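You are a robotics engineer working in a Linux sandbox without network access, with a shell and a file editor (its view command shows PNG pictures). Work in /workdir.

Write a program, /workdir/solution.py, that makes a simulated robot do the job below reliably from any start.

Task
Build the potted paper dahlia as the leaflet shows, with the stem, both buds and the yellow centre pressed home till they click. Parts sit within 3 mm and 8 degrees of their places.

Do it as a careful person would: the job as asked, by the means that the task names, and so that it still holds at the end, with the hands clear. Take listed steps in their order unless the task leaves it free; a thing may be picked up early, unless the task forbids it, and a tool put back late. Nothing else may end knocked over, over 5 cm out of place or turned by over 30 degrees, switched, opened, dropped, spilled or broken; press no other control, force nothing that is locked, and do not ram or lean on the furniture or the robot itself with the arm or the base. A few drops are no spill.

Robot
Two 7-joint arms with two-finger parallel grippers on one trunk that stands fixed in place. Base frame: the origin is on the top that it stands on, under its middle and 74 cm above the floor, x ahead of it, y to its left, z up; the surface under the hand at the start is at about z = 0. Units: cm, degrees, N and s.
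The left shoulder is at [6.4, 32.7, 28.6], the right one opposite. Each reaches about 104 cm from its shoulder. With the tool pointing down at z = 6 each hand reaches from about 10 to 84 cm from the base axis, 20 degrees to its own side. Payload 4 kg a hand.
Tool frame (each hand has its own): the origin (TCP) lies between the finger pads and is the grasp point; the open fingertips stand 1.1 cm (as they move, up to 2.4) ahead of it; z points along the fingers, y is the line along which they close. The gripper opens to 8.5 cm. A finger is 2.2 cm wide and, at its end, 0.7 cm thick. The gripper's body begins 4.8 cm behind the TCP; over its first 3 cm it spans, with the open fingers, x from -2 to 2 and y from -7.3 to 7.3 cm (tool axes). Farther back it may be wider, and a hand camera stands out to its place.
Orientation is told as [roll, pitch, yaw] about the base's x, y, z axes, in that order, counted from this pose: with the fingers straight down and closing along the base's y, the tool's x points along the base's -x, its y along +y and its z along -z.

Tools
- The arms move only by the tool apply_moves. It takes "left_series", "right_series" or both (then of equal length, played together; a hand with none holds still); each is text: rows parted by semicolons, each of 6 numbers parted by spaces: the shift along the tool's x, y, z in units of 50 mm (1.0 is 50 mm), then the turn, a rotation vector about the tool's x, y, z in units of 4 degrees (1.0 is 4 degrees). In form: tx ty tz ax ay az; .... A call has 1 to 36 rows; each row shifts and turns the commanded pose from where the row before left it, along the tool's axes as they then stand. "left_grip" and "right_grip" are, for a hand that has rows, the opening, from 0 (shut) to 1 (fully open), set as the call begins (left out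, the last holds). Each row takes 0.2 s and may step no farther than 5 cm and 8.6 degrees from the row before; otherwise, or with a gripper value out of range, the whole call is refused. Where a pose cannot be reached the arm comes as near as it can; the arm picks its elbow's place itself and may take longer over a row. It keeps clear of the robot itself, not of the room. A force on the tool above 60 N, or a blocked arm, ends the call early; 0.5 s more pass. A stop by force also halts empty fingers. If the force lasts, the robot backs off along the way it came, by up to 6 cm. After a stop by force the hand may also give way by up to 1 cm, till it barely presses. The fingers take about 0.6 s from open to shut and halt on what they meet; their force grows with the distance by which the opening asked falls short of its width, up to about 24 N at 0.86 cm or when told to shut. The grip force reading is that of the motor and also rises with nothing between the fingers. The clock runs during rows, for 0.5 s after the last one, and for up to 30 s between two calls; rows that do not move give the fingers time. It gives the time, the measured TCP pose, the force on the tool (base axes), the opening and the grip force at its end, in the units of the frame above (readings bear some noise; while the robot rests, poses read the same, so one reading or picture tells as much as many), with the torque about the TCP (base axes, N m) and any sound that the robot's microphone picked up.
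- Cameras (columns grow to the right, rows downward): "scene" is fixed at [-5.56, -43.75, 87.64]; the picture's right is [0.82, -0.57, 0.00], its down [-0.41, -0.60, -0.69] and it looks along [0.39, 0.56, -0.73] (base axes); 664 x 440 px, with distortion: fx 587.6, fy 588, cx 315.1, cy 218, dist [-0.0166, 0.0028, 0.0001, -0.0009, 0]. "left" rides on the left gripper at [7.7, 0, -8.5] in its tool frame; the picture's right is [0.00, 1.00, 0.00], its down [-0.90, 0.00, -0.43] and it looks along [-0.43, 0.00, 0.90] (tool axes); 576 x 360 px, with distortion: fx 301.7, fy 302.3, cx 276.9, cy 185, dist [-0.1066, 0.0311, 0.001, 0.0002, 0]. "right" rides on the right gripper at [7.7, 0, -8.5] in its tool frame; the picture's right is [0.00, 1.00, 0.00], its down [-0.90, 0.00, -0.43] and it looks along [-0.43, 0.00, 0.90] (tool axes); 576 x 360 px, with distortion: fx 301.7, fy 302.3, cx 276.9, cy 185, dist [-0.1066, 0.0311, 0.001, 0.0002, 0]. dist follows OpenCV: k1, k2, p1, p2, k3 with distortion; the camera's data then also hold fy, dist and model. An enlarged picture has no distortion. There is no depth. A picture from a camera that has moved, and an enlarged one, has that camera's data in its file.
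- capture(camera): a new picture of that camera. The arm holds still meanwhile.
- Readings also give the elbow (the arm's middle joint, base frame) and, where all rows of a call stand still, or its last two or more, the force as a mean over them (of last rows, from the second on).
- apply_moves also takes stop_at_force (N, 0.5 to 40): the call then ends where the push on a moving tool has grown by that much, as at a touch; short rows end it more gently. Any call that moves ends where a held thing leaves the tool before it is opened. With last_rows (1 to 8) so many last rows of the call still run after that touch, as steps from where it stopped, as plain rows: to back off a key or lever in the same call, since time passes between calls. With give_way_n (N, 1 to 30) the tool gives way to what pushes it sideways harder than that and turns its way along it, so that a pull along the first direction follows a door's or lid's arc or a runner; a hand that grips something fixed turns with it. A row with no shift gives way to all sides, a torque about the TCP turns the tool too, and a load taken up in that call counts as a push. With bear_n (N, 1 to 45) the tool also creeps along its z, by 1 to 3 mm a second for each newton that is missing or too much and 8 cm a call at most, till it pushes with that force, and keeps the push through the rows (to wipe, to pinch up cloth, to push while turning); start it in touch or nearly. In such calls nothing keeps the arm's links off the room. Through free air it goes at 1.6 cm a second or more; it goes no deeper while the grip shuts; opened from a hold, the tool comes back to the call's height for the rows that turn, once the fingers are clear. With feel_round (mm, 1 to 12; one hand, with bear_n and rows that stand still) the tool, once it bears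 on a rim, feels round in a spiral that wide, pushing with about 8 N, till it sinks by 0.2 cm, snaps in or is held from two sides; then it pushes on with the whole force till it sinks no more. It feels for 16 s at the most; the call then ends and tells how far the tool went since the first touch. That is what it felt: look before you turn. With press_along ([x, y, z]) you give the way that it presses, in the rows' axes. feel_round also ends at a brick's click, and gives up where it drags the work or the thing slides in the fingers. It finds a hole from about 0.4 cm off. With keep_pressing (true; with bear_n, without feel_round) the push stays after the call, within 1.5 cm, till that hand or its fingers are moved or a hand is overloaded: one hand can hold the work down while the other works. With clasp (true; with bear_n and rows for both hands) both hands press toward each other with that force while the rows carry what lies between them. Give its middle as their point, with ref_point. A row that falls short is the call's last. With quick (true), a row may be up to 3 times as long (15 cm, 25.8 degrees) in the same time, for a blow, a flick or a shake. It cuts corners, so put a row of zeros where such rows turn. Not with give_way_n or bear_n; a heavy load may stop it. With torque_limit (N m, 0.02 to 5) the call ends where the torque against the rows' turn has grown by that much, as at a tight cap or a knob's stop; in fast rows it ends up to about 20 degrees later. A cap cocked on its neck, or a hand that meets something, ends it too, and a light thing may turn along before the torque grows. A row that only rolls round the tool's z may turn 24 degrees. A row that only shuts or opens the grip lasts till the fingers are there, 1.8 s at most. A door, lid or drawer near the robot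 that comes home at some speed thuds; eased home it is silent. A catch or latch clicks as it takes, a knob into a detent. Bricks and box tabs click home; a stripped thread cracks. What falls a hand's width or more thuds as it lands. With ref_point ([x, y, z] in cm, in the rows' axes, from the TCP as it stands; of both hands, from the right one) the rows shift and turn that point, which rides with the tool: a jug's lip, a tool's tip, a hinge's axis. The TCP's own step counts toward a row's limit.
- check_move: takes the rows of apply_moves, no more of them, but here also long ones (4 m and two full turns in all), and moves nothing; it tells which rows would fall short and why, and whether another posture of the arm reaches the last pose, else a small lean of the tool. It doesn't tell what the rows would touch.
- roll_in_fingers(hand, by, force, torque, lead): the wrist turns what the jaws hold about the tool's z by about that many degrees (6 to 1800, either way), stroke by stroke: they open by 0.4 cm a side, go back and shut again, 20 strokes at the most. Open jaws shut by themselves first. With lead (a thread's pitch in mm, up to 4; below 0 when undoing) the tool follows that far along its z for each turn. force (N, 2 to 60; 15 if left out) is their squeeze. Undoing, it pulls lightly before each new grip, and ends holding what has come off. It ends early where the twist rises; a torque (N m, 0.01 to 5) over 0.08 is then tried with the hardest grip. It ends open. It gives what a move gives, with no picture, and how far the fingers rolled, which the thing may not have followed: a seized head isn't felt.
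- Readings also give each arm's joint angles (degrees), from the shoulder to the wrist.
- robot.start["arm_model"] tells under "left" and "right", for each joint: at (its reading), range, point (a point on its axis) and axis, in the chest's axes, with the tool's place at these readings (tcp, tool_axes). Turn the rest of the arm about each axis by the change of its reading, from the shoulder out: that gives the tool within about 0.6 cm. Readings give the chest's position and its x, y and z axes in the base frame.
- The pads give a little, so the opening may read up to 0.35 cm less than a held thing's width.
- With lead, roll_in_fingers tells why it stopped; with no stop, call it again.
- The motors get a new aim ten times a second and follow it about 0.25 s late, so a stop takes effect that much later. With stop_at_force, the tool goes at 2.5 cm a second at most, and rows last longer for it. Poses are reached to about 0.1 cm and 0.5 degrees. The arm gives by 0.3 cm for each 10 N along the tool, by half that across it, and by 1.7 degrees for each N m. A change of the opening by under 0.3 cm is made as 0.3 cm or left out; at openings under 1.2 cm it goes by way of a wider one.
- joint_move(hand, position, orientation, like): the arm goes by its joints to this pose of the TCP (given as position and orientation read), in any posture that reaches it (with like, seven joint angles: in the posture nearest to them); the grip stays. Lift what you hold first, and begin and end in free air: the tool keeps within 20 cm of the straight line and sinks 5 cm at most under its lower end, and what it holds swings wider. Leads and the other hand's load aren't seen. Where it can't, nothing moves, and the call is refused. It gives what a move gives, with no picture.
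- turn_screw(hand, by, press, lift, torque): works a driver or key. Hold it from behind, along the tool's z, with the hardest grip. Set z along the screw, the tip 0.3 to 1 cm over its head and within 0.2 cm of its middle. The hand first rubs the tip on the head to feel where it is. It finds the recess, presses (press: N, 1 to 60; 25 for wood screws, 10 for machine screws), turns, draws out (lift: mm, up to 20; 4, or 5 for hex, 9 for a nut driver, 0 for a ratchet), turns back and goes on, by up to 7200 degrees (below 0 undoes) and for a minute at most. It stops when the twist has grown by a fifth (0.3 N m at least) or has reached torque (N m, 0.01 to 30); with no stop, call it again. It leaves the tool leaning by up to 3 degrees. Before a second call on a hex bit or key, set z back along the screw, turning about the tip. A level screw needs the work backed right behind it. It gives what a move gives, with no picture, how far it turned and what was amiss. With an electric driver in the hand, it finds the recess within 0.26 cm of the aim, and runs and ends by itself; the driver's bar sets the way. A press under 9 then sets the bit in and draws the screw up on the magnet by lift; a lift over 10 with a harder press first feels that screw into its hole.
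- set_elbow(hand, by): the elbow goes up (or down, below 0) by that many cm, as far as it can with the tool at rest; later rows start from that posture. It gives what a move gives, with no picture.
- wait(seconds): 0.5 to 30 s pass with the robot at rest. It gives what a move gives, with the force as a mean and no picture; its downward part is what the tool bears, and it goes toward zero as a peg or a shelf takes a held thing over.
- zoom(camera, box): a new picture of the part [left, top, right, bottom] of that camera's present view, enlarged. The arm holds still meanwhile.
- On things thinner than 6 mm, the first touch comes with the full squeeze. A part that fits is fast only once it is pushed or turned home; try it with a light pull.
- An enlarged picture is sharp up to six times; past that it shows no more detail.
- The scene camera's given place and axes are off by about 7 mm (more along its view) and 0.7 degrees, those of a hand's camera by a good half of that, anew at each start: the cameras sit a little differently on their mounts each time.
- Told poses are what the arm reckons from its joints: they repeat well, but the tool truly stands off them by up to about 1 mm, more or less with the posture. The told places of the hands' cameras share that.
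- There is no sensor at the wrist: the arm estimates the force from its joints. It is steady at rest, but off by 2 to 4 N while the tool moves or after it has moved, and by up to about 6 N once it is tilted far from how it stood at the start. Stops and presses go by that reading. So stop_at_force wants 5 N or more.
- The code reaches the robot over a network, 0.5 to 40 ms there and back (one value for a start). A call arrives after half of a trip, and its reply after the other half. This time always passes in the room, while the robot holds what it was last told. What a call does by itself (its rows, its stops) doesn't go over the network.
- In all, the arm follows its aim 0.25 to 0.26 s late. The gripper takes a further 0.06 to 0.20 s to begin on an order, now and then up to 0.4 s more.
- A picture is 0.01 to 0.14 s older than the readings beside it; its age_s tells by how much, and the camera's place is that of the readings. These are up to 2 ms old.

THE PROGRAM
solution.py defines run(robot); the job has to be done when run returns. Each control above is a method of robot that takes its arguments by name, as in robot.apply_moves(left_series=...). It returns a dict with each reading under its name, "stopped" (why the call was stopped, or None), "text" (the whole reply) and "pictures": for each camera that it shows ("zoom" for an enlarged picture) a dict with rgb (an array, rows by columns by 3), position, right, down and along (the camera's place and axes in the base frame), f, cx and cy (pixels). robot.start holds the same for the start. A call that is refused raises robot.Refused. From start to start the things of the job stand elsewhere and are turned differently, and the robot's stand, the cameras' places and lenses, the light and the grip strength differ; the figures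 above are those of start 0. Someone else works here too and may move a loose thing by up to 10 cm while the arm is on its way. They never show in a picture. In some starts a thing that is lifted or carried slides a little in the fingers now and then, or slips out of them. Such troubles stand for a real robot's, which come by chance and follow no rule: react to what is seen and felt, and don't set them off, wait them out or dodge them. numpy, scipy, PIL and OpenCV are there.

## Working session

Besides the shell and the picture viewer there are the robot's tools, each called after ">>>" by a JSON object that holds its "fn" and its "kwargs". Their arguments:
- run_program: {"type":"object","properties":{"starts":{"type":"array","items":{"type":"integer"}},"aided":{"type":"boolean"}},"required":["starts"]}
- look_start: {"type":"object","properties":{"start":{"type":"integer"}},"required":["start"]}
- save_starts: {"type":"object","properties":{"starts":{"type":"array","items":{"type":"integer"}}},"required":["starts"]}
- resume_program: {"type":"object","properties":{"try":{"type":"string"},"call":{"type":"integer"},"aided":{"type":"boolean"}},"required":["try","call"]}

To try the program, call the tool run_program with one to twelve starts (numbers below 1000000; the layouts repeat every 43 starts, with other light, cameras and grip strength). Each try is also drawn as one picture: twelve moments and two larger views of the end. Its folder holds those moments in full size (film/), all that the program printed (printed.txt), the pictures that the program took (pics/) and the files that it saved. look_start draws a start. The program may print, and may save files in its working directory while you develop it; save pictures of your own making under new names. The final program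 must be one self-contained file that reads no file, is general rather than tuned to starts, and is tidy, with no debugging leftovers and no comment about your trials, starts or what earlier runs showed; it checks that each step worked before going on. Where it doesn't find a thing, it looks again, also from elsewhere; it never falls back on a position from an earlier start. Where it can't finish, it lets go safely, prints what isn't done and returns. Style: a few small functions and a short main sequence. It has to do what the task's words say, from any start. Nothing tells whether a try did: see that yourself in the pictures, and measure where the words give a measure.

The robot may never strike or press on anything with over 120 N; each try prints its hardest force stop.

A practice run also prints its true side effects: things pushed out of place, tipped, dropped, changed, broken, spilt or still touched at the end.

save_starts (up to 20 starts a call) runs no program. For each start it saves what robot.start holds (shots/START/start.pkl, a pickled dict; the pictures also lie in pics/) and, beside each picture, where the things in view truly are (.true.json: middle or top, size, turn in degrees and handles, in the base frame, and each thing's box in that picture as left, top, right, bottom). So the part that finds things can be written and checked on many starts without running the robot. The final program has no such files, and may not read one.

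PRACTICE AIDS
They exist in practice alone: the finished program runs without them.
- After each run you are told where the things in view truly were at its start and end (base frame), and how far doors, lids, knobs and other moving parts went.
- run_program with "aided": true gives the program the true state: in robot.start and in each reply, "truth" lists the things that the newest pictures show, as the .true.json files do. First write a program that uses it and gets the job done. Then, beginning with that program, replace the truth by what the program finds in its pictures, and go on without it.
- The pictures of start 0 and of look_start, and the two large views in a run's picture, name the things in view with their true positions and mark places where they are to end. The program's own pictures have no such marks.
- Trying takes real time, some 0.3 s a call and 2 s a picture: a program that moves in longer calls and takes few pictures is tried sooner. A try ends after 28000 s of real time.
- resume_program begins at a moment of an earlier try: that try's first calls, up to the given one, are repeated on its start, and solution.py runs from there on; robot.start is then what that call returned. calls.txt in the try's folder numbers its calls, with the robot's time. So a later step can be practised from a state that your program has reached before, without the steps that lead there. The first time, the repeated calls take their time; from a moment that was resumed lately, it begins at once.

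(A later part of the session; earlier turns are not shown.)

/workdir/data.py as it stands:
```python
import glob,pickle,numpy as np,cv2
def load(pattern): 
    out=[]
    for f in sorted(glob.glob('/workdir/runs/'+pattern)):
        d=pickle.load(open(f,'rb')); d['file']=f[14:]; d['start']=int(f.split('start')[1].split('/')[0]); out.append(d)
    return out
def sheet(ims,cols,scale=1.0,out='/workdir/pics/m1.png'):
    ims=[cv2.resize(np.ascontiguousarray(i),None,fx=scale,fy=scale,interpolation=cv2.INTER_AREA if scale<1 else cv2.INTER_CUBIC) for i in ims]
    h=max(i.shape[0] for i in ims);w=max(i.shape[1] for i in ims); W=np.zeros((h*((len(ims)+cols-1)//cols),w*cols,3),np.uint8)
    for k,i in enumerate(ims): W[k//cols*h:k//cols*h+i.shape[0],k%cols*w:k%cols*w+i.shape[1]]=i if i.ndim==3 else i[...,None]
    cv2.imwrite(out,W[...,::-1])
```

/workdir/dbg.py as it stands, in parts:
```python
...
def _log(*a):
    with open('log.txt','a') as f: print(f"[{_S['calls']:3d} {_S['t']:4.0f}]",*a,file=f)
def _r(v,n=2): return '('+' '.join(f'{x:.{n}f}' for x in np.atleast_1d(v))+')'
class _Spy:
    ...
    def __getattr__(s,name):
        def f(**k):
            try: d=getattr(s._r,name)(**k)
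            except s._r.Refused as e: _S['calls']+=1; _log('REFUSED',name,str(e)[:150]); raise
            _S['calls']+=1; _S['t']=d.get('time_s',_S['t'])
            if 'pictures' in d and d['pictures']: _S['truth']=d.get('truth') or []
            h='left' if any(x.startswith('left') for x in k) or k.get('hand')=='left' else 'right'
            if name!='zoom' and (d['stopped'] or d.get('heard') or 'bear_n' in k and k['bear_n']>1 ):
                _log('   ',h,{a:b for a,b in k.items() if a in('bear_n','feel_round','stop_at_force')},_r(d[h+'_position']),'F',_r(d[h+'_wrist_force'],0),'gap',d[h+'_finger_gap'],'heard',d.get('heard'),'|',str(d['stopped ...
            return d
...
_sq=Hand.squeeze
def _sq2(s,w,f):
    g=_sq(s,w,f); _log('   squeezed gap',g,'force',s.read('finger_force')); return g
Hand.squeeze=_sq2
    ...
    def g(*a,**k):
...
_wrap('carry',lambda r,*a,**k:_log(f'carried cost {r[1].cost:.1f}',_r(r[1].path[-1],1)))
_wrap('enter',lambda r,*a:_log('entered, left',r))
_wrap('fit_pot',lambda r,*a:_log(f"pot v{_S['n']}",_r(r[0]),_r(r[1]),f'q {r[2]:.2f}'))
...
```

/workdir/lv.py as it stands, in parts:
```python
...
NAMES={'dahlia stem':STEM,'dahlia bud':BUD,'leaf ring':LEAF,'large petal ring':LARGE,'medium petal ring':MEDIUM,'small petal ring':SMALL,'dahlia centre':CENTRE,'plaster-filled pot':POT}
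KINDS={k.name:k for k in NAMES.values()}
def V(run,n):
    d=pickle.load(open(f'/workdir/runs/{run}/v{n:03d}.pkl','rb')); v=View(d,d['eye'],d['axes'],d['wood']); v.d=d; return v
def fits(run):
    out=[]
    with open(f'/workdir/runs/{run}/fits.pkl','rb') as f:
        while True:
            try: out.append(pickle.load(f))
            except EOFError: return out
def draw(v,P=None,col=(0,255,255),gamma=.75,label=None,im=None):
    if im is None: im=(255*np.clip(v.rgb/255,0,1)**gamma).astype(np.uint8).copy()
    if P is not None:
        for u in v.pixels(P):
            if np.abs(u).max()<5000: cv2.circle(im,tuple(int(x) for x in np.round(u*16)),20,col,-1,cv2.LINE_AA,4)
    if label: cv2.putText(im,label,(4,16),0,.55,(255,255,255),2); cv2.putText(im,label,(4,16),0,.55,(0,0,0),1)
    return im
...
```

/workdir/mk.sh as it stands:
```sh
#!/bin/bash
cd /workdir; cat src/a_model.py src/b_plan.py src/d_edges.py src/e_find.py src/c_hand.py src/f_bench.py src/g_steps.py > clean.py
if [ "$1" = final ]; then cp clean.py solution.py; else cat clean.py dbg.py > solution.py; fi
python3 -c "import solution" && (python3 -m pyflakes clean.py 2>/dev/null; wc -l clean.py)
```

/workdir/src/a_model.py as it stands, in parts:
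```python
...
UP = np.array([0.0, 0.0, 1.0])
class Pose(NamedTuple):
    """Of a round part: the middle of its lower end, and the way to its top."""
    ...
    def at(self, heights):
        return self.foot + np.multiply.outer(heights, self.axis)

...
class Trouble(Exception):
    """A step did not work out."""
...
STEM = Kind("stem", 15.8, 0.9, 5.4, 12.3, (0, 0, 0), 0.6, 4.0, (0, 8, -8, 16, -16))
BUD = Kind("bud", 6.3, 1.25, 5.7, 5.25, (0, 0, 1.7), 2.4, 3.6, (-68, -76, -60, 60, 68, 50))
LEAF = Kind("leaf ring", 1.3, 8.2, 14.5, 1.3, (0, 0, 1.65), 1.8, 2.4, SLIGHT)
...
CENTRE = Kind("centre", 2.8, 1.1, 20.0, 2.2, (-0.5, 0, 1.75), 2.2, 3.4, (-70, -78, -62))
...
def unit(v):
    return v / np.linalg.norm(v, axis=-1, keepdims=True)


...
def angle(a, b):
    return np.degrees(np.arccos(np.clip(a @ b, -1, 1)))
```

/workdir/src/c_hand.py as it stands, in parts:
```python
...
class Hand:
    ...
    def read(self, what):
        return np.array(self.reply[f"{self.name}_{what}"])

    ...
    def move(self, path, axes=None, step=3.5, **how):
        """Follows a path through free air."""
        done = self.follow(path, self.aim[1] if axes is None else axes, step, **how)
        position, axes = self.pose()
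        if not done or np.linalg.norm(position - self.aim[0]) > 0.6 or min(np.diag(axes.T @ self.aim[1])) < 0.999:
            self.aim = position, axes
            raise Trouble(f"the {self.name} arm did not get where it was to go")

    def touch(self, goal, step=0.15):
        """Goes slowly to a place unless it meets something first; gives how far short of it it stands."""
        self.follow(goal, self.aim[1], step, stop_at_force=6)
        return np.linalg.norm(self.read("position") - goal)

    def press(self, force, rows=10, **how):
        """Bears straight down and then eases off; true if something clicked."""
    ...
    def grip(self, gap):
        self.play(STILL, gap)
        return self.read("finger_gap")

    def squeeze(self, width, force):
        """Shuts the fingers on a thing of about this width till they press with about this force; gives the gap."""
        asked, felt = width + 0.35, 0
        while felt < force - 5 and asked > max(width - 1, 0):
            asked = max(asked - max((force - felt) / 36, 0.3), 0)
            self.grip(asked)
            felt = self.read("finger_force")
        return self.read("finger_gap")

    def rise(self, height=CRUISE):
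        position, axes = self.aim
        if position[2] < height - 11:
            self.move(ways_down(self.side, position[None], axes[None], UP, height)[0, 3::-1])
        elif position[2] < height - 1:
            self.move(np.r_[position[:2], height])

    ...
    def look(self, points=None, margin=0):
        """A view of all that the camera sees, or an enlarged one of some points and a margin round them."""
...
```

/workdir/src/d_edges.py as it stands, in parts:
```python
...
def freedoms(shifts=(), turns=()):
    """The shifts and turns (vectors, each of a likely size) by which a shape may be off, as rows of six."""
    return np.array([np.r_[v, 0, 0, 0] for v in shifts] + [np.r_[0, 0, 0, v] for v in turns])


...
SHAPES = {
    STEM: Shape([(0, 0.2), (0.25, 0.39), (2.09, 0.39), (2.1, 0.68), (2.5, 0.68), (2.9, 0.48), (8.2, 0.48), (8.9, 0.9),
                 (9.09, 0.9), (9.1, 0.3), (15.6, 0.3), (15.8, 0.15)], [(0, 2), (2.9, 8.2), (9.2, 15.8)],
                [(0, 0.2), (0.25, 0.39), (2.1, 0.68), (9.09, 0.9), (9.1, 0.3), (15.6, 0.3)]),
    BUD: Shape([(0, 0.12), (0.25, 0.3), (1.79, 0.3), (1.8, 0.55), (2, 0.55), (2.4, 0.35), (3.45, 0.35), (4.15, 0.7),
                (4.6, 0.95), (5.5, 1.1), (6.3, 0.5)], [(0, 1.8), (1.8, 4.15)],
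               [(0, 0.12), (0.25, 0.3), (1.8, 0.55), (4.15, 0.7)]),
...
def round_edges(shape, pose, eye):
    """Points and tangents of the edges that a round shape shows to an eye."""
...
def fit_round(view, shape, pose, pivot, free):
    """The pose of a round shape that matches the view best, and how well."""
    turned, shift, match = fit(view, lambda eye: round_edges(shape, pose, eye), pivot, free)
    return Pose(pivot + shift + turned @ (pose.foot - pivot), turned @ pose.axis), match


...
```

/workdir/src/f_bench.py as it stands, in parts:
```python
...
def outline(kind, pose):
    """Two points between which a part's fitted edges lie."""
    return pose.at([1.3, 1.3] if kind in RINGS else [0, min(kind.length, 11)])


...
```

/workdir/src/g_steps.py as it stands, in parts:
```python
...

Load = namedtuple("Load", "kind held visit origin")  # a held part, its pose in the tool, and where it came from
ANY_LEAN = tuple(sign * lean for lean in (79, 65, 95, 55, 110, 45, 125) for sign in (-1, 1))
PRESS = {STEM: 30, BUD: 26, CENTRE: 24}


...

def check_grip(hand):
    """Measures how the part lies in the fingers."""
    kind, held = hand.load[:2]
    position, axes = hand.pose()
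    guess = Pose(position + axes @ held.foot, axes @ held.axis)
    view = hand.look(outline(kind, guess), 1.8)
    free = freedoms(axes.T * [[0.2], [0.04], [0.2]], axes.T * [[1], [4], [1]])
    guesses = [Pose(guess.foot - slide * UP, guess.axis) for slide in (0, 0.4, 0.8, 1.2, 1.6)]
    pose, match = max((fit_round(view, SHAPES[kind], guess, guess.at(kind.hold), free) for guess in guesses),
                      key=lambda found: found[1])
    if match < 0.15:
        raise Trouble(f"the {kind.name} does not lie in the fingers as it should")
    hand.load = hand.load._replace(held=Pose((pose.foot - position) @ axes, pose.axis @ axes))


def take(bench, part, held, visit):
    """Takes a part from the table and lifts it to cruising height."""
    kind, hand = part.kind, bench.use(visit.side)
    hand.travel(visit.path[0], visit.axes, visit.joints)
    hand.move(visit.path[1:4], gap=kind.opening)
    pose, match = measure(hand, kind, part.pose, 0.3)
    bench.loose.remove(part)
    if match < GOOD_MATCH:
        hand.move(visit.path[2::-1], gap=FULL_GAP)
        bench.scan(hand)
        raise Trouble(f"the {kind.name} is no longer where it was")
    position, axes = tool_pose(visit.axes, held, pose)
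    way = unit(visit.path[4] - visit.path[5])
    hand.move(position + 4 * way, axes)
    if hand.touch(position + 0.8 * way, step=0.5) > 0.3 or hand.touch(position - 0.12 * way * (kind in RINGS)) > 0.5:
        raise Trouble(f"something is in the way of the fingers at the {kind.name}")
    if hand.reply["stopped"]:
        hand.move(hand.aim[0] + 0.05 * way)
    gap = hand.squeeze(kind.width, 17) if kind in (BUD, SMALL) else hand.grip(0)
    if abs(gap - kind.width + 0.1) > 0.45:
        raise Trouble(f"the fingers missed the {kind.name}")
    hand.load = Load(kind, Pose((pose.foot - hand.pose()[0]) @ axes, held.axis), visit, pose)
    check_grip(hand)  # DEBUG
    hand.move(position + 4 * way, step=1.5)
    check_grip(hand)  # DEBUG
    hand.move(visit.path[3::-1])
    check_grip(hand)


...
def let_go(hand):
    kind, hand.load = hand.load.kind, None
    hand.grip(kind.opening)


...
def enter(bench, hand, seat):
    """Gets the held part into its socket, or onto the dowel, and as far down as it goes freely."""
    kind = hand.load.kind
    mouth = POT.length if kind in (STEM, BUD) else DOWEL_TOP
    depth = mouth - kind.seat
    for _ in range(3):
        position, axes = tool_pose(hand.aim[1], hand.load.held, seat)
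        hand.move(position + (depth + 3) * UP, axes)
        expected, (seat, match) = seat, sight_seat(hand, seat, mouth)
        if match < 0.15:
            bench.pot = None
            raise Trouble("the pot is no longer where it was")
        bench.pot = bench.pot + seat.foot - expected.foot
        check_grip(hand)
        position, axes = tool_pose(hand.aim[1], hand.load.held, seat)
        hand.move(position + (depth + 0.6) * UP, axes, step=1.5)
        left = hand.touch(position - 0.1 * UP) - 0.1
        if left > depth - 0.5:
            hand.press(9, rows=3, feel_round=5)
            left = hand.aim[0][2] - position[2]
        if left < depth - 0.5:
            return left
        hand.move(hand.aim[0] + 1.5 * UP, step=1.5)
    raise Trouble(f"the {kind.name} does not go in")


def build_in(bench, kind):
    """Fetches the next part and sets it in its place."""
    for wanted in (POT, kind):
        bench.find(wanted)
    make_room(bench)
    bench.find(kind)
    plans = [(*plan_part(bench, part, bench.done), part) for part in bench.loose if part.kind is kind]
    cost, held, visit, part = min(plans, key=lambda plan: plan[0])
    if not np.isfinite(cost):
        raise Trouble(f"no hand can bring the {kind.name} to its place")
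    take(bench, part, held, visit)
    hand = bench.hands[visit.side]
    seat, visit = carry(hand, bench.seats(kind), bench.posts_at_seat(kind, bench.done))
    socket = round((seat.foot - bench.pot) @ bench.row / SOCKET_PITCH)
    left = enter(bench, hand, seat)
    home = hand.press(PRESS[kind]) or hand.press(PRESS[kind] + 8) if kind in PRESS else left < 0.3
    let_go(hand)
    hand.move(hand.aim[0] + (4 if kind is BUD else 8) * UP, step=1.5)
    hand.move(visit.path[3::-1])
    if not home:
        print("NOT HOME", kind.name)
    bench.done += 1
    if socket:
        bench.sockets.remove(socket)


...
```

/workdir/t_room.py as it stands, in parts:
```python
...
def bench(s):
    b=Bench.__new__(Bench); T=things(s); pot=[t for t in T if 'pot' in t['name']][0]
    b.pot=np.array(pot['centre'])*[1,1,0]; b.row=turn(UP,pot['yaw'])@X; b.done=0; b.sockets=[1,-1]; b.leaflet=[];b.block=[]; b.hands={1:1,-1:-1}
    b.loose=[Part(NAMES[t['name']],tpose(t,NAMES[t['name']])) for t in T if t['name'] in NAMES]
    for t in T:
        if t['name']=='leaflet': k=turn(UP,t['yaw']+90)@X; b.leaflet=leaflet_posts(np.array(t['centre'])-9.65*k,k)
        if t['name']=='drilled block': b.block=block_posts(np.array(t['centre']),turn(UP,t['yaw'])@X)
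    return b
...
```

```bash
cd /workdir && python3 - <<'E'
def sub(f,a,b):
    s=open(f).read(); assert a in s,(f,a); open(f,'w').write(s.replace(a,b))
d='src/d_edges.py'
sub(d,"""(9.09, 0.9), (9.1, 0.3), (15.6, 0.3), (15.8, 0.15)], [(0, 2), (2.9, 8.2), (9.2, 15.8)],
                [(0, 0.2), (0.25, 0.39), (2.1, 0.68), (9.09, 0.9), (9.1, 0.3), (15.6, 0.3)]),""","""(9.09, 0.9), (9.1, 0.3), (15.8, 0.3)], [(0, 2), (2.9, 8.2)],
                [(0, 0.2), (0.25, 0.39), (2.1, 0.68), (9.09, 0.9), (9.1, 0.3)]),""")
sub(d,"(4.6, 0.95), (5.5, 1.1), (6.3, 0.5)]","(4.6, 0.95), (5.6, 1.2), (6.3, 0.5)]")
E
./mk.sh; cat > t5.py <<'E'
from lv import *
np.set_printoptions(precision=2,suppress=True)
def grasps(pattern,name):
    for run in sorted(glob.glob('runs/'+pattern)):
        run=run[5:]; first=None; last=None; seen=set()
        for f in fits(run):
            n=f['views'][0]
            if f['ctx'][-1]=='measure' and 'take' in f['ctx']: first=None
            if f['ctx'][-1]=='check_grip' and n not in seen:
                seen.add(n); v=V(run,n); k=KINDS[v.d['load'][0]]
                if name not in k.name: continue
                if first is None: first=Pose(*v.d['load'][1:3])
                yield run,n,v,k,first
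def method(v,k,held,name):
    P,A=v.d['pose']; g=Pose(P+A@held.foot,A@held.axis); piv=g.at(k.hold); y=A[:,1]; ray=unit(g.at(k.hold/2)-v.eye); perp=np.cross(ray,y)
    turns=A.T*[[.7],[3],[.7]]
    if name=='prior': return g,0
    if name=='perp': return fit_round(v,SHAPES[k],g,piv,freedoms([.2*perp,.05*y,.02*ray],turns))
    if name=='free': return fit_round(v,SHAPES[k],g,piv,freedoms(A.T*[[.15],[.05],[.15]],turns))
    if name=='slide':
        free=freedoms([.05*perp,.04*y,.25*g.axis],A.T*[[.7],[1.5],[.7]])
        return max((fit_round(v,SHAPES[k],Pose(g.foot-s*g.axis,g.axis),piv,free) for s in np.arange(0,3,.5)),key=lambda r:r[1])
if __name__=='__main__':
    ims=[]
    for run,n,v,k,held in grasps(sys.argv[1],sys.argv[2]):
        P,A=v.d['pose']; out=[]
        for name in sys.argv[3].split(','):
            p,q=method(v,k,held,name); c=p.at(k.length/2)
            T=[t for t in v.d['truth'] if NAMES.get(t['name']) is k]
            if not T: continue
            t=min(T,key=lambda t:np.linalg.norm(t['centre']-c)); e=c-t['centre']; lat=np.cross(A[:,1],p.axis)
            out.append(f"{name} q{q:.2f} ax{e@p.axis:+.2f} lat{e@lat:+.2f} y{e@A[:,1]:+.2f} t{angle(p.axis,UP)-t['tilt']:+.0f}")
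        print(run[9:],n,' | '.join(out)); ims.append(draw(v,round_edges(SHAPES[k],p,v.eye)[0],label=f'{run[9:]} {n}'))
    pickle.dump(ims,open('/tmp/ims.pkl','wb'))
E
python3 t5.py '026_*' stem slide > /tmp/a.txt & python3 t5.py '026_start[0-7]' bud prior,perp,free | awk 'NR%4==0 || NR%4==1'; wait; cat /tmp/a.txt | awk '{printf "%s %s %s %s %s %s %s;",$1,$2,$4,$5,$6,$7,$8} NR%4==0{print ""}'
```

```text
1003 clean.py
0 30 prior q0.00 ax+0.10 lat-0.04 y+0.01 t-0 | perp q0.53 ax+0.08 lat-0.03 y+0.02 t-0 | free q0.52 ax+0.03 lat-0.06 y+0.02 t-0
0 34 prior q0.00 ax+0.11 lat+0.02 y-0.01 t+1 | perp q0.54 ax+0.09 lat+0.04 y+0.00 t+1 | free q0.55 ax+0.08 lat+0.03 y+0.00 t+1
0 52 prior q0.00 ax+0.14 lat-0.05 y-0.03 t-0 | perp q0.42 ax+0.13 lat-0.02 y-0.01 t+0 | free q0.43 ax+0.00 lat-0.08 y-0.02 t+1
0 56 prior q0.00 ax+0.06 lat-0.13 y-0.05 t+2 | perp q0.46 ax+0.05 lat-0.06 y-0.05 t+1 | free q0.47 ax-0.11 lat-0.13 y-0.05 t+1
0 60 prior q0.00 ax+0.21 lat-0.05 y+0.02 t-1 | perp q0.43 ax+0.20 lat-0.02 y+0.01 t-0 | free q0.44 ax+0.08 lat-0.07 y+0.01 t-0
1 26 prior q0.00 ax+0.06 lat+0.05 y+0.01 t-2 | perp q0.41 ax+0.10 lat+0.09 y-0.01 t-3 | free q0.42 ax+0.11 lat+0.15 y-0.00 t-3
1 27 prior q0.00 ax+0.02 lat+0.13 y-0.03 t-2 | perp q0.40 ax+0.06 lat+0.17 y-0.04 t-3 | free q0.40 ax+0.07 lat+0.20 y-0.04 t-2
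1 45 prior q0.00 ax+0.12 lat-0.01 y-0.08 t-0 | perp q0.49 ax+0.10 lat+0.03 y-0.01 t+0 | free q0.52 ax-0.13 lat-0.07 y-0.02 t+0
1 46 prior q0.00 ax+0.23 lat-0.06 y-0.06 t-0 | perp q0.42 ax+0.21 lat-0.01 y+0.02 t+0 | free q0.43 ax-0.05 lat-0.12 y-0.00 t+0
1 96 prior q0.00 ax+0.15 lat-0.10 y+0.00 t-1 | perp q0.46 ax+0.12 lat-0.02 y+0.02 t-0 | free q0.48 ax-0.04 lat-0.09 y+0.02 t-0
1 97 prior q0.00 ax+0.19 lat-0.06 y+0.01 t-1 | perp q0.49 ax+0.16 lat+0.01 y+0.03 t-0 | free q0.50 ax-0.01 lat-0.06 y+0.03 t-0
2 39 prior q0.00 ax+0.13 lat+0.09 y+0.16 t-1 | perp q0.35 ax+0.05 lat+0.07 y+0.07 t-1 | free q0.36 ax+0.03 lat+0.19 y+0.07 t+1
2 40 prior q0.00 ax+0.10 lat+0.09 y+0.10 t-1 | perp q0.38 ax+0.02 lat+0.06 y+0.02 t-1 | free q0.39 ax+0.01 lat+0.17 y+0.02 t+1
2 132 prior q0.00 ax+0.13 lat-0.21 y-0.03 t-0 | perp q0.42 ax+0.07 lat-0.06 y-0.00 t+1 | free q0.44 ax-0.11 lat-0.14 y-0.00 t+1
2 133 prior q0.00 ax+0.14 lat-0.19 y-0.11 t+1 | perp q0.38 ax+0.06 lat-0.02 y-0.09 t+1 | free q0.39 ax-0.08 lat-0.08 y-0.09 t+1
2 139 prior q0.00 ax+0.17 lat-0.11 y+0.03 t-2 | perp q0.39 ax+0.14 lat-0.02 y+0.03 t-1 | free q0.43 ax-0.09 lat-0.12 y+0.03 t-1
2 141 prior q0.00 ax+0.04 lat-0.11 y-0.07 t+2 | perp q0.47 ax+0.05 lat-0.03 y-0.06 t-0 | free q0.48 ax-0.12 lat-0.07 y-0.06 t+0
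3 34 prior q0.00 ax+0.22 lat-0.08 y-0.07 t-0 | perp q0.49 ax+0.19 lat-0.03 y+0.00 t-0 | free q0.51 ax-0.02 lat-0.12 y-0.00 t-0
3 36 prior q0.00 ax+0.26 lat-0.10 y-0.17 t+1 | perp q0.49 ax+0.24 lat-0.05 y-0.09 t+1 | free q0.50 ax+0.05 lat-0.13 y-0.09 t+0
4 39 prior q0.00 ax+0.32 lat-0.13 y+0.07 t-1 | perp q0.46 ax+0.24 lat-0.01 y+0.01 t-1 | free q0.46 ax+0.23 lat-0.01 y+0.01 t-1
4 41 prior q0.00 ax+0.21 lat-0.18 y+0.02 t+1 | perp q0.53 ax+0.13 lat-0.05 y-0.04 t+1 | free q0.53 ax+0.10 lat-0.07 y-0.04 t+1
5 27 prior q0.00 ax+0.14 lat-0.14 y+0.19 t-1 | perp q0.34 ax+0.11 lat-0.07 y+0.11 t-0 | free q0.36 ax-0.09 lat-0.19 y+0.11 t+0
5 29 prior q0.00 ax-0.59 lat-0.14 y+0.18 t-1 | perp q0.44 ax-0.50 lat-0.31 y+0.03 t-0 | free q0.45 ax-0.68 lat-0.41 y+0.02 t-1
6 39 prior q0.00 ax+0.22 lat-0.12 y+0.04 t-0 | perp q0.53 ax+0.18 lat-0.04 y+0.00 t+1 | free q0.53 ax+0.10 lat-0.08 y+0.00 t+1
6 41 prior q0.00 ax+0.30 lat-0.10 y+0.05 t+1 | perp q0.49 ax+0.27 lat-0.01 y+0.01 t+0 | free q0.50 ax+0.23 lat-0.03 y+0.01 t-0
6 45 prior q0.00 ax-0.07 lat-0.00 y+0.12 t+3 | perp q0.47 ax-0.07 lat-0.07 y-0.04 t+1 | free q0.48 ax-0.16 lat-0.11 y-0.04 t+1
6 47 prior q0.00 ax-0.03 lat-0.04 y+0.17 t+3 | perp q0.46 ax-0.03 lat-0.10 y+0.02 t-0 | free q0.47 ax-0.10 lat-0.13 y+0.02 t-0
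7 33 prior q0.00 ax+0.19 lat-0.09 y+0.03 t-2 | perp q0.48 ax+0.13 lat+0.07 y-0.01 t-0 | free q0.52 ax-0.13 lat-0.06 y-0.00 t+0
7 35 prior q0.00 ax+0.14 lat-0.18 y-0.06 t-2 | perp q0.42 ax+0.05 lat-0.06 y+0.03 t-1 | free q0.44 ax-0.12 lat-0.13 y+0.02 t-1
0 24 q0.36 ax+0.14 lat-0.07 y-0.02 t+0;0 25 q0.47 ax+0.65 lat-0.13 y-0.03 t+0;0 26 q0.42 ax+0.08 lat-0.08 y-0.00 t+0;0 28 q0.45 ax+0.13 lat-0.11 y+0.04 t-0;
1 38 q0.36 ax+0.11 lat-0.08 y+0.01 t+0;1 39 q0.41 ax+0.09 lat-0.08 y+0.01 t+0;1 40 q0.45 ax+0.06 lat-0.06 y+0.05 t+1;1 42 q0.38 ax+0.06 lat-0.05 y-0.03 t+0;
10 28 q0.36 ax+0.12 lat-0.16 y-0.08 t+0;10 29 q0.39 ax+0.09 lat-0.10 y-0.07 t+0;10 30 q0.40 ax+0.09 lat-0.12 y-0.11 t+0;10 32 q0.36 ax+0.04 lat-0.12 y-0.13 t-1;
11 26 q0.36 ax+0.12 lat-0.23 y+0.05 t+0;11 27 q0.40 ax+0.16 lat-0.21 y+0.06 t+0;11 28 q0.42 ax+0.06 lat-0.19 y+0.04 t+0;11 30 q0.41 ax+0.08 lat-0.07 y-0.03 t-0;
2 32 q0.37 ax+0.01 lat-0.02 y+0.05 t+0;2 33 q0.39 ax-0.01 lat-0.02 y+0.05 t+0;2 34 q0.40 ax-0.08 lat-0.04 y+0.04 t+0;2 36 q0.33 ax-0.02 lat-0.02 y+0.04 t-0;
3 26 q0.36 ax+0.07 lat-0.21 y+0.07 t+0;3 27 q0.39 ax+0.02 lat-0.13 y+0.06 t+0;3 28 q0.36 ax+0.03 lat-0.12 y-0.03 t+0;3 30 q0.37 ax-0.00 lat-0.11 y-0.02 t-1;
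4 31 q0.37 ax+0.07 lat-0.14 y-0.03 t+0;4 32 q0.41 ax+0.09 lat-0.13 y-0.01 t+0;4 33 q0.38 ax+0.03 lat-0.13 y-0.04 t+0;4 35 q0.43 ax+0.08 lat+0.02 y-0.02 t+0;
5 19 q0.37 ax+0.12 lat-0.06 y+0.07 t+0;5 20 q0.40 ax+0.13 lat-0.10 y+0.08 t+0;5 21 q0.43 ax+0.02 lat-0.05 y+0.06 t+0;5 23 q0.39 ax-0.01 lat-0.17 y+0.07 t-0;
6 31 q0.36 ax+0.06 lat-0.03 y+0.07 t+0;6 32 q0.50 ax-0.03 lat-0.08 y+0.05 t+0;6 33 q0.49 ax-0.03 lat-0.04 y-0.01 t+0;6 35 q0.42 ax+0.13 lat-0.09 y+0.03 t+0;
7 25 q0.35 ax+0.16 lat-0.04 y-0.09 t+0;7 26 q0.39 ax+0.14 lat-0.10 y-0.02 t+0;7 27 q0.39 ax+0.13 lat-0.13 y+0.01 t+0;7 29 q0.35 ax+0.21 lat-0.08 y+0.08 t-0;
8 19 q0.36 ax+0.10 lat+0.07 y+0.04 t+0;8 20 q0.39 ax+0.04 lat+0.06 y+0.01 t+0;8 21 q0.37 ax+0.01 lat+0.08 y-0.03 t+0;8 23 q0.33 ax-0.10 lat-0.10 y-0.03 t+0;
9 27 q0.37 ax+0.05 lat-0.17 y-0.04 t+0;9 28 q0.40 ax-0.03 lat-0.17 y-0.06 t+0;9 29 q0.40 ax+0.05 lat-0.09 y-0.02 t+0;9 31 q0.39 ax-0.02 lat-0.15 y-0.06 t+0;
```

```bash
cd /workdir && python3 - <<'E'
def sub(f,a,b):
    s=open(f).read(); assert a in s,(f,a); open(f,'w').write(s.replace(a,b))
def between(f,a,b,new):
    s=open(f).read(); i=s.index(a); j=s.index(b,i); open(f,'w').write(s[:i]+new+s[j:])
c='src/c_hand.py'; g='src/g_steps.py'
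between(c,"    def squeeze(","    def rise(",'''    def squeeze(self, width):
        """Shuts the fingers on a thing of at most this width, no harder than paper bears; gives the gap."""
        for asked in width - np.array([0.4, 0.72, 1.04]):
            self.grip(asked)
            self.reply = self.robot.wait(seconds=0.5)
            if self.read("finger_force") > 6:
                break
        return self.read("finger_gap")

''')
between(g,"Load = namedtuple","ANY_LEAN",'''# A held part: its pose in the tool now and when it was taken, the visit by which it was taken, and where it lay.
Load = namedtuple("Load", "kind held taken visit origin")
''')
between(g,"def check_grip","def take(",'''def check_grip(hand):
    """Measures how the part lies in the fingers: it may have shifted as they shut, and slid down since."""
    kind, taken = hand.load.kind, hand.load.taken
    position, axes = hand.pose()
    was = Pose(position + axes @ taken.foot, axes @ taken.axis)
    view, pivot = hand.look(outline(kind, was), 1.8), was.at(kind.hold)
    aside = np.cross(unit(was.at(kind.hold / 2) - view.eye), axes[:, 1])
    free = freedoms([0.05 * axes[:, 1], (0.05 if kind is STEM else 0.15) * aside, 0.25 * UP],
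                    axes.T * [[0.8], [1.5 if kind is STEM else 4], [0.8]])
    guesses = [Pose(was.foot - slide * UP, was.axis) for slide in np.arange(0, 4 if kind is STEM else 0.1, 0.5)]
    pose, match = max((fit_round(view, SHAPES[kind], guess, pivot, free) for guess in guesses), key=lambda f: f[1])
    if match < 0.15:
        raise Trouble(f"the {kind.name} does not lie in the fingers as it should")
    hand.load = hand.load._replace(held=Pose((pose.foot - position) @ axes, pose.axis @ axes))


''')
sub(g,"hand.squeeze(kind.width, 17)","hand.squeeze(kind.width)")
sub(g,"    hand.load = Load(kind, Pose((pose.foot - hand.pose()[0]) @ axes, held.axis), visit, pose)","    held = Pose((pose.foot - hand.pose()[0]) @ axes, held.axis)\n    hand.load = Load(kind, held, held, visit, pose)")
sub(g,"PRESS = {STEM: 30, BUD: 26, CENTRE: 24}\n","")
between(g,"        left = hand.touch(position - 0.1 * UP) - 0.1","def build_in",'''        hand.touch(position + (depth - 1 if kind in (BUD, CENTRE) else 0) * UP)
        if hand.read("position")[2] > position[2] + depth - 0.5:
            hand.press(8, rows=3, feel_round=5)
        if hand.read("position")[2] < position[2] + depth - 0.5 and (kind is not STEM or hand.press(30)):
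            return seat
        hand.move(hand.aim[0] + 2 * UP, step=1.5)
    raise Trouble(f"the {kind.name} does not go in")


def press_home(hand, kind, seat):
    """Presses on a part that stands in its place, with the side of the shut fingers, till it clicks."""
    axes, top = hand.aim[1], seat.at(kind.length)
    position = top - axes @ (-1.1, 0, 1.5)
    hand.move(position + 2 * UP, step=1.5)
    hand.grip(0)
    hand.touch(position - 0.3 * UP)
    for force in (10, 13, 16, 19, 22, 25, 28):
        if hand.press(force):
            return
    raise Trouble(f"the {kind.name} does not click home")


''')
between(g,"    left = enter(","    bench.done += 1",'''    seat = enter(bench, hand, seat)
    let_go(hand)
    if kind in (BUD, CENTRE):
        press_home(hand, kind, seat)
    hand.move(hand.aim[0] + (2 if kind in (BUD, CENTRE) else 8) * UP, step=1.5)
    hand.move(visit.path[3::-1])
''')
sub('src/a_model.py',"5.25, (0, 0, 1.7), 2.4, 3.6","5.25, (0, 0, 1.55), 2.45, 3.6")
b='dbg.py'
sub(b,"def _sq2(s,w,f):\n    g=_sq(s,w,f)","def _sq2(s,w):\n    g=_sq(s,w)")
sub(b,"_log('entered, left',r))","_log('entered',_r(a[1].read('position')+a[1].pose()[1]@a[1].load.held.foot-r.foot)))")
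sub(b,"if name!='zoom' and","if name not in('zoom','wait') and")
E
./mk.sh
```

```text
1016 clean.py
```

>>> {"fn": "run_program", "kwargs": {"starts": [1,3,5,4], "aided": true}}

```text
start 1: the program ran to its end; ended at 599 s after 311 calls; force stops 0; side effects: none; picture: runs/027_start1/film.png
truly, at the start (base frame, cm): plaster-filled pot middle [28.8, -5.4, 3.8], turned 57.0 degrees; leaf ring middle [47.4, 39.8, 0.7], turned 97.0 degrees; large petal ring middle [22.1, -36.5, 1.3], turned -95.0 degrees; medium petal ring middle [39.2, 18.2, 1.6], turned -6.0 degrees; small petal ring middle [15.4, 6.8, 1.6], turned 116.0 degrees; dahlia stem middle [42.5, -25.0, 8.6], turned -90.0 degrees; dahlia bud middle [53.7, -1.4, 0.8], turned 102.0 degrees; dahlia bud middle [50.9, -19.2, 0.8], turned 9.0 degrees; dahlia centre middle [46.8, -2.3, 1.0], turned 64.0 degrees; leaflet middle [67.4, 4.4, 13.3], turned -92.0 degrees; dye tub middle [72.0, -41.5, 2.7], turned -115.0 degrees; plaster tub middle [73.0, -53.0, 4.0], turned -90.0 degrees; drilled block middle [42.5, -25.0, 1.4], turned -90.0 degrees; dye tub middle [74.0, -36.0, 2.7], turned -80.0 degrees; dye tub middle [67.0, -63.0, 2.7], turned -70.0 degrees; dye tub middle [75.0, -61.5, 2.7], turned -85.0 degrees
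truly, at the end (base frame, cm): plaster-filled pot middle [28.9, -5.4, 3.8], turned 57.0 degrees; leaf ring middle [28.8, -5.0, 15.2], turned 98.0 degrees; large petal ring middle [28.7, -5.5, 17.2], turned -127.0 degrees; medium petal ring middle [28.8, -5.4, 18.8], turned 147.0 degrees; small petal ring middle [28.9, -5.4, 20.2], turned 87.0 degrees; dahlia stem middle [28.9, -5.4, 13.3], turned 165.0 degrees; dahlia bud middle [30.5, -2.9, 8.8], turned 27.0 degrees; dahlia bud middle [27.2, -7.9, 8.8], turned 180.0 degrees; dahlia centre middle [28.9, -5.4, 21.5], turned 77.0 degrees

start 3: the program ran to its end; ended at 653 s after 322 calls; force stops 0; side effects: none; picture: runs/027_start3/film.png
truly, at the start (base frame, cm): plaster-filled pot middle [28.8, -17.3, 3.8], turned -98.0 degrees; leaf ring middle [22.0, 4.9, 0.7], turned 149.0 degrees; large petal ring middle [23.6, -53.9, 1.3], turned 159.0 degrees; medium petal ring middle [46.3, -4.4, 1.6], turned 87.0 degrees; small petal ring middle [16.8, -25.9, 1.6], turned 1.0 degrees; dahlia stem middle [42.6, -44.6, 8.6], turned -84.0 degrees; dahlia bud middle [14.2, -14.7, 0.8], turned 153.0 degrees; dahlia bud middle [17.8, -38.8, 0.8], turned -131.0 degrees; dahlia centre middle [40.9, -29.6, 1.0], turned 110.0 degrees; drilled block middle [42.6, -44.6, 1.4], turned -84.0 degrees; leaflet middle [66.7, -21.6, 13.3], turned -95.0 degrees; dye tub middle [72.0, -56.5, 2.7], turned -115.0 degrees; ribbon reel middle [63.5, 31.5, 1.1], turned -90.0 degrees
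truly, at the end (base frame, cm): large petal ring middle [28.7, -17.4, 17.2], turned -126.0 degrees; medium petal ring middle [28.8, -17.4, 18.8], turned -94.0 degrees; small petal ring middle [28.8, -17.3, 20.2], turned 59.0 degrees; dahlia stem middle [28.8, -17.3, 13.3], turned -142.0 degrees; dahlia centre middle [28.8, -17.3, 21.5], turned -76.0 degrees
the centre is no longer where it was
the centre is no longer where it was
the centre is no longer where it was

start 5: the program ran to its end; ended at 1068 s after 404 calls; force stops 0; side effects: none; picture: runs/027_start5/film.png
truly, at the start (base frame, cm): plaster-filled pot middle [24.9, -17.5, 3.8], turned -10.0 degrees; leaf ring middle [32.6, -48.4, 0.7], turned -6.0 degrees; large petal ring middle [36.8, 2.7, 1.3], turned -142.0 degrees; medium petal ring middle [3.8, -46.3, 1.6], turned 112.0 degrees; small petal ring middle [17.1, -37.9, 1.6], turned 42.0 degrees; dahlia stem middle [10.2, 1.5, 8.6], turned 79.0 degrees; dahlia bud middle [11.1, -18.4, 0.8], turned 90.0 degrees; dahlia bud middle [5.2, 16.3, 0.8], turned 22.0 degrees; dahlia centre middle [1.4, -26.3, 1.0], turned -63.0 degrees
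truly, at the end (base frame, cm): plaster-filled pot middle [24.8, -17.4, 3.8], turned -13.0 degrees; leaf ring middle [32.6, -48.4, 0.7], turned -6.0 degrees; large petal ring middle [36.8, 2.7, 1.3], turned -142.0 degrees; medium petal ring middle [3.8, -46.3, 1.6], turned 112.0 degrees; small petal ring middle [17.1, -37.9, 1.6], turned 42.0 degrees; dahlia stem middle [24.8, -17.4, 13.3], turned 14.0 degrees; dahlia bud middle [21.8, -16.7, 8.8], turned -167.0 degrees; dahlia bud middle [27.7, -18.1, 8.8], turned -61.0 degrees; dahlia centre middle [1.4, -26.3, 1.0], turned -63.0 degrees
the bud does not click home
the bud is nowhere to be seen
the bud is nowhere to be seen
the bud is nowhere to be seen
the bud is nowhere to be seen
the bud is nowhere to be seen
not built in: bud, leaf ring, large ring, medium ring, small ring, centre

start 4: the program ran to its end; ended at 206 s after 118 calls; force stops 0; side effects: none; picture: runs/027_start4/film.png
truly, at the start (base frame, cm): plaster-filled pot middle [35.4, 11.1, 3.8], turned -146.0 degrees; leaf ring middle [22.7, 31.2, 0.7], turned 87.0 degrees; large petal ring middle [17.2, -14.9, 1.3], turned 165.0 degrees; medium petal ring middle [19.0, 2.2, 1.6], turned 10.0 degrees; small petal ring middle [39.6, 27.6, 1.6], turned -175.0 degrees; dahlia stem middle [39.6, -15.5, 8.6], turned -86.0 degrees; dahlia bud middle [37.9, -3.5, 0.8], turned -11.0 degrees; dahlia bud middle [35.5, -32.7, 0.8], turned 40.0 degrees; dahlia centre middle [46.2, -1.0, 1.0], turned -47.0 degrees; drilled block middle [39.6, -15.5, 1.4], turned -86.0 degrees; leaflet middle [66.4, -4.0, 13.3], turned -90.0 degrees
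truly, at the end (base frame, cm): plaster-filled pot middle [35.4, 11.1, 3.8], turned -146.0 degrees; leaf ring middle [22.7, 31.2, 0.7], turned 87.0 degrees; large petal ring middle [17.2, -14.9, 1.3], turned 165.0 degrees; medium petal ring middle [19.0, 2.2, 1.6], turned 10.0 degrees; small petal ring middle [39.6, 27.6, 1.6], turned -175.0 degrees; dahlia stem middle [35.4, 11.1, 13.3], turned 140.0 degrees; dahlia bud middle [37.9, -3.5, 0.8], turned -11.0 degrees; dahlia bud middle [37.9, 12.7, 8.8], turned 63.0 degrees; dahlia centre middle [48.9, 35.9, 1.0], turned -117.0 degrees
no hand can bring the bud to its place
no hand can bring the bud to its place
no hand can bring the bud to its place
no hand can bring the bud to its place
no hand can bring the bud to its place
no hand can bring the bud to its place
not built in: bud, leaf ring, large ring, medium ring, small ring, centre
```

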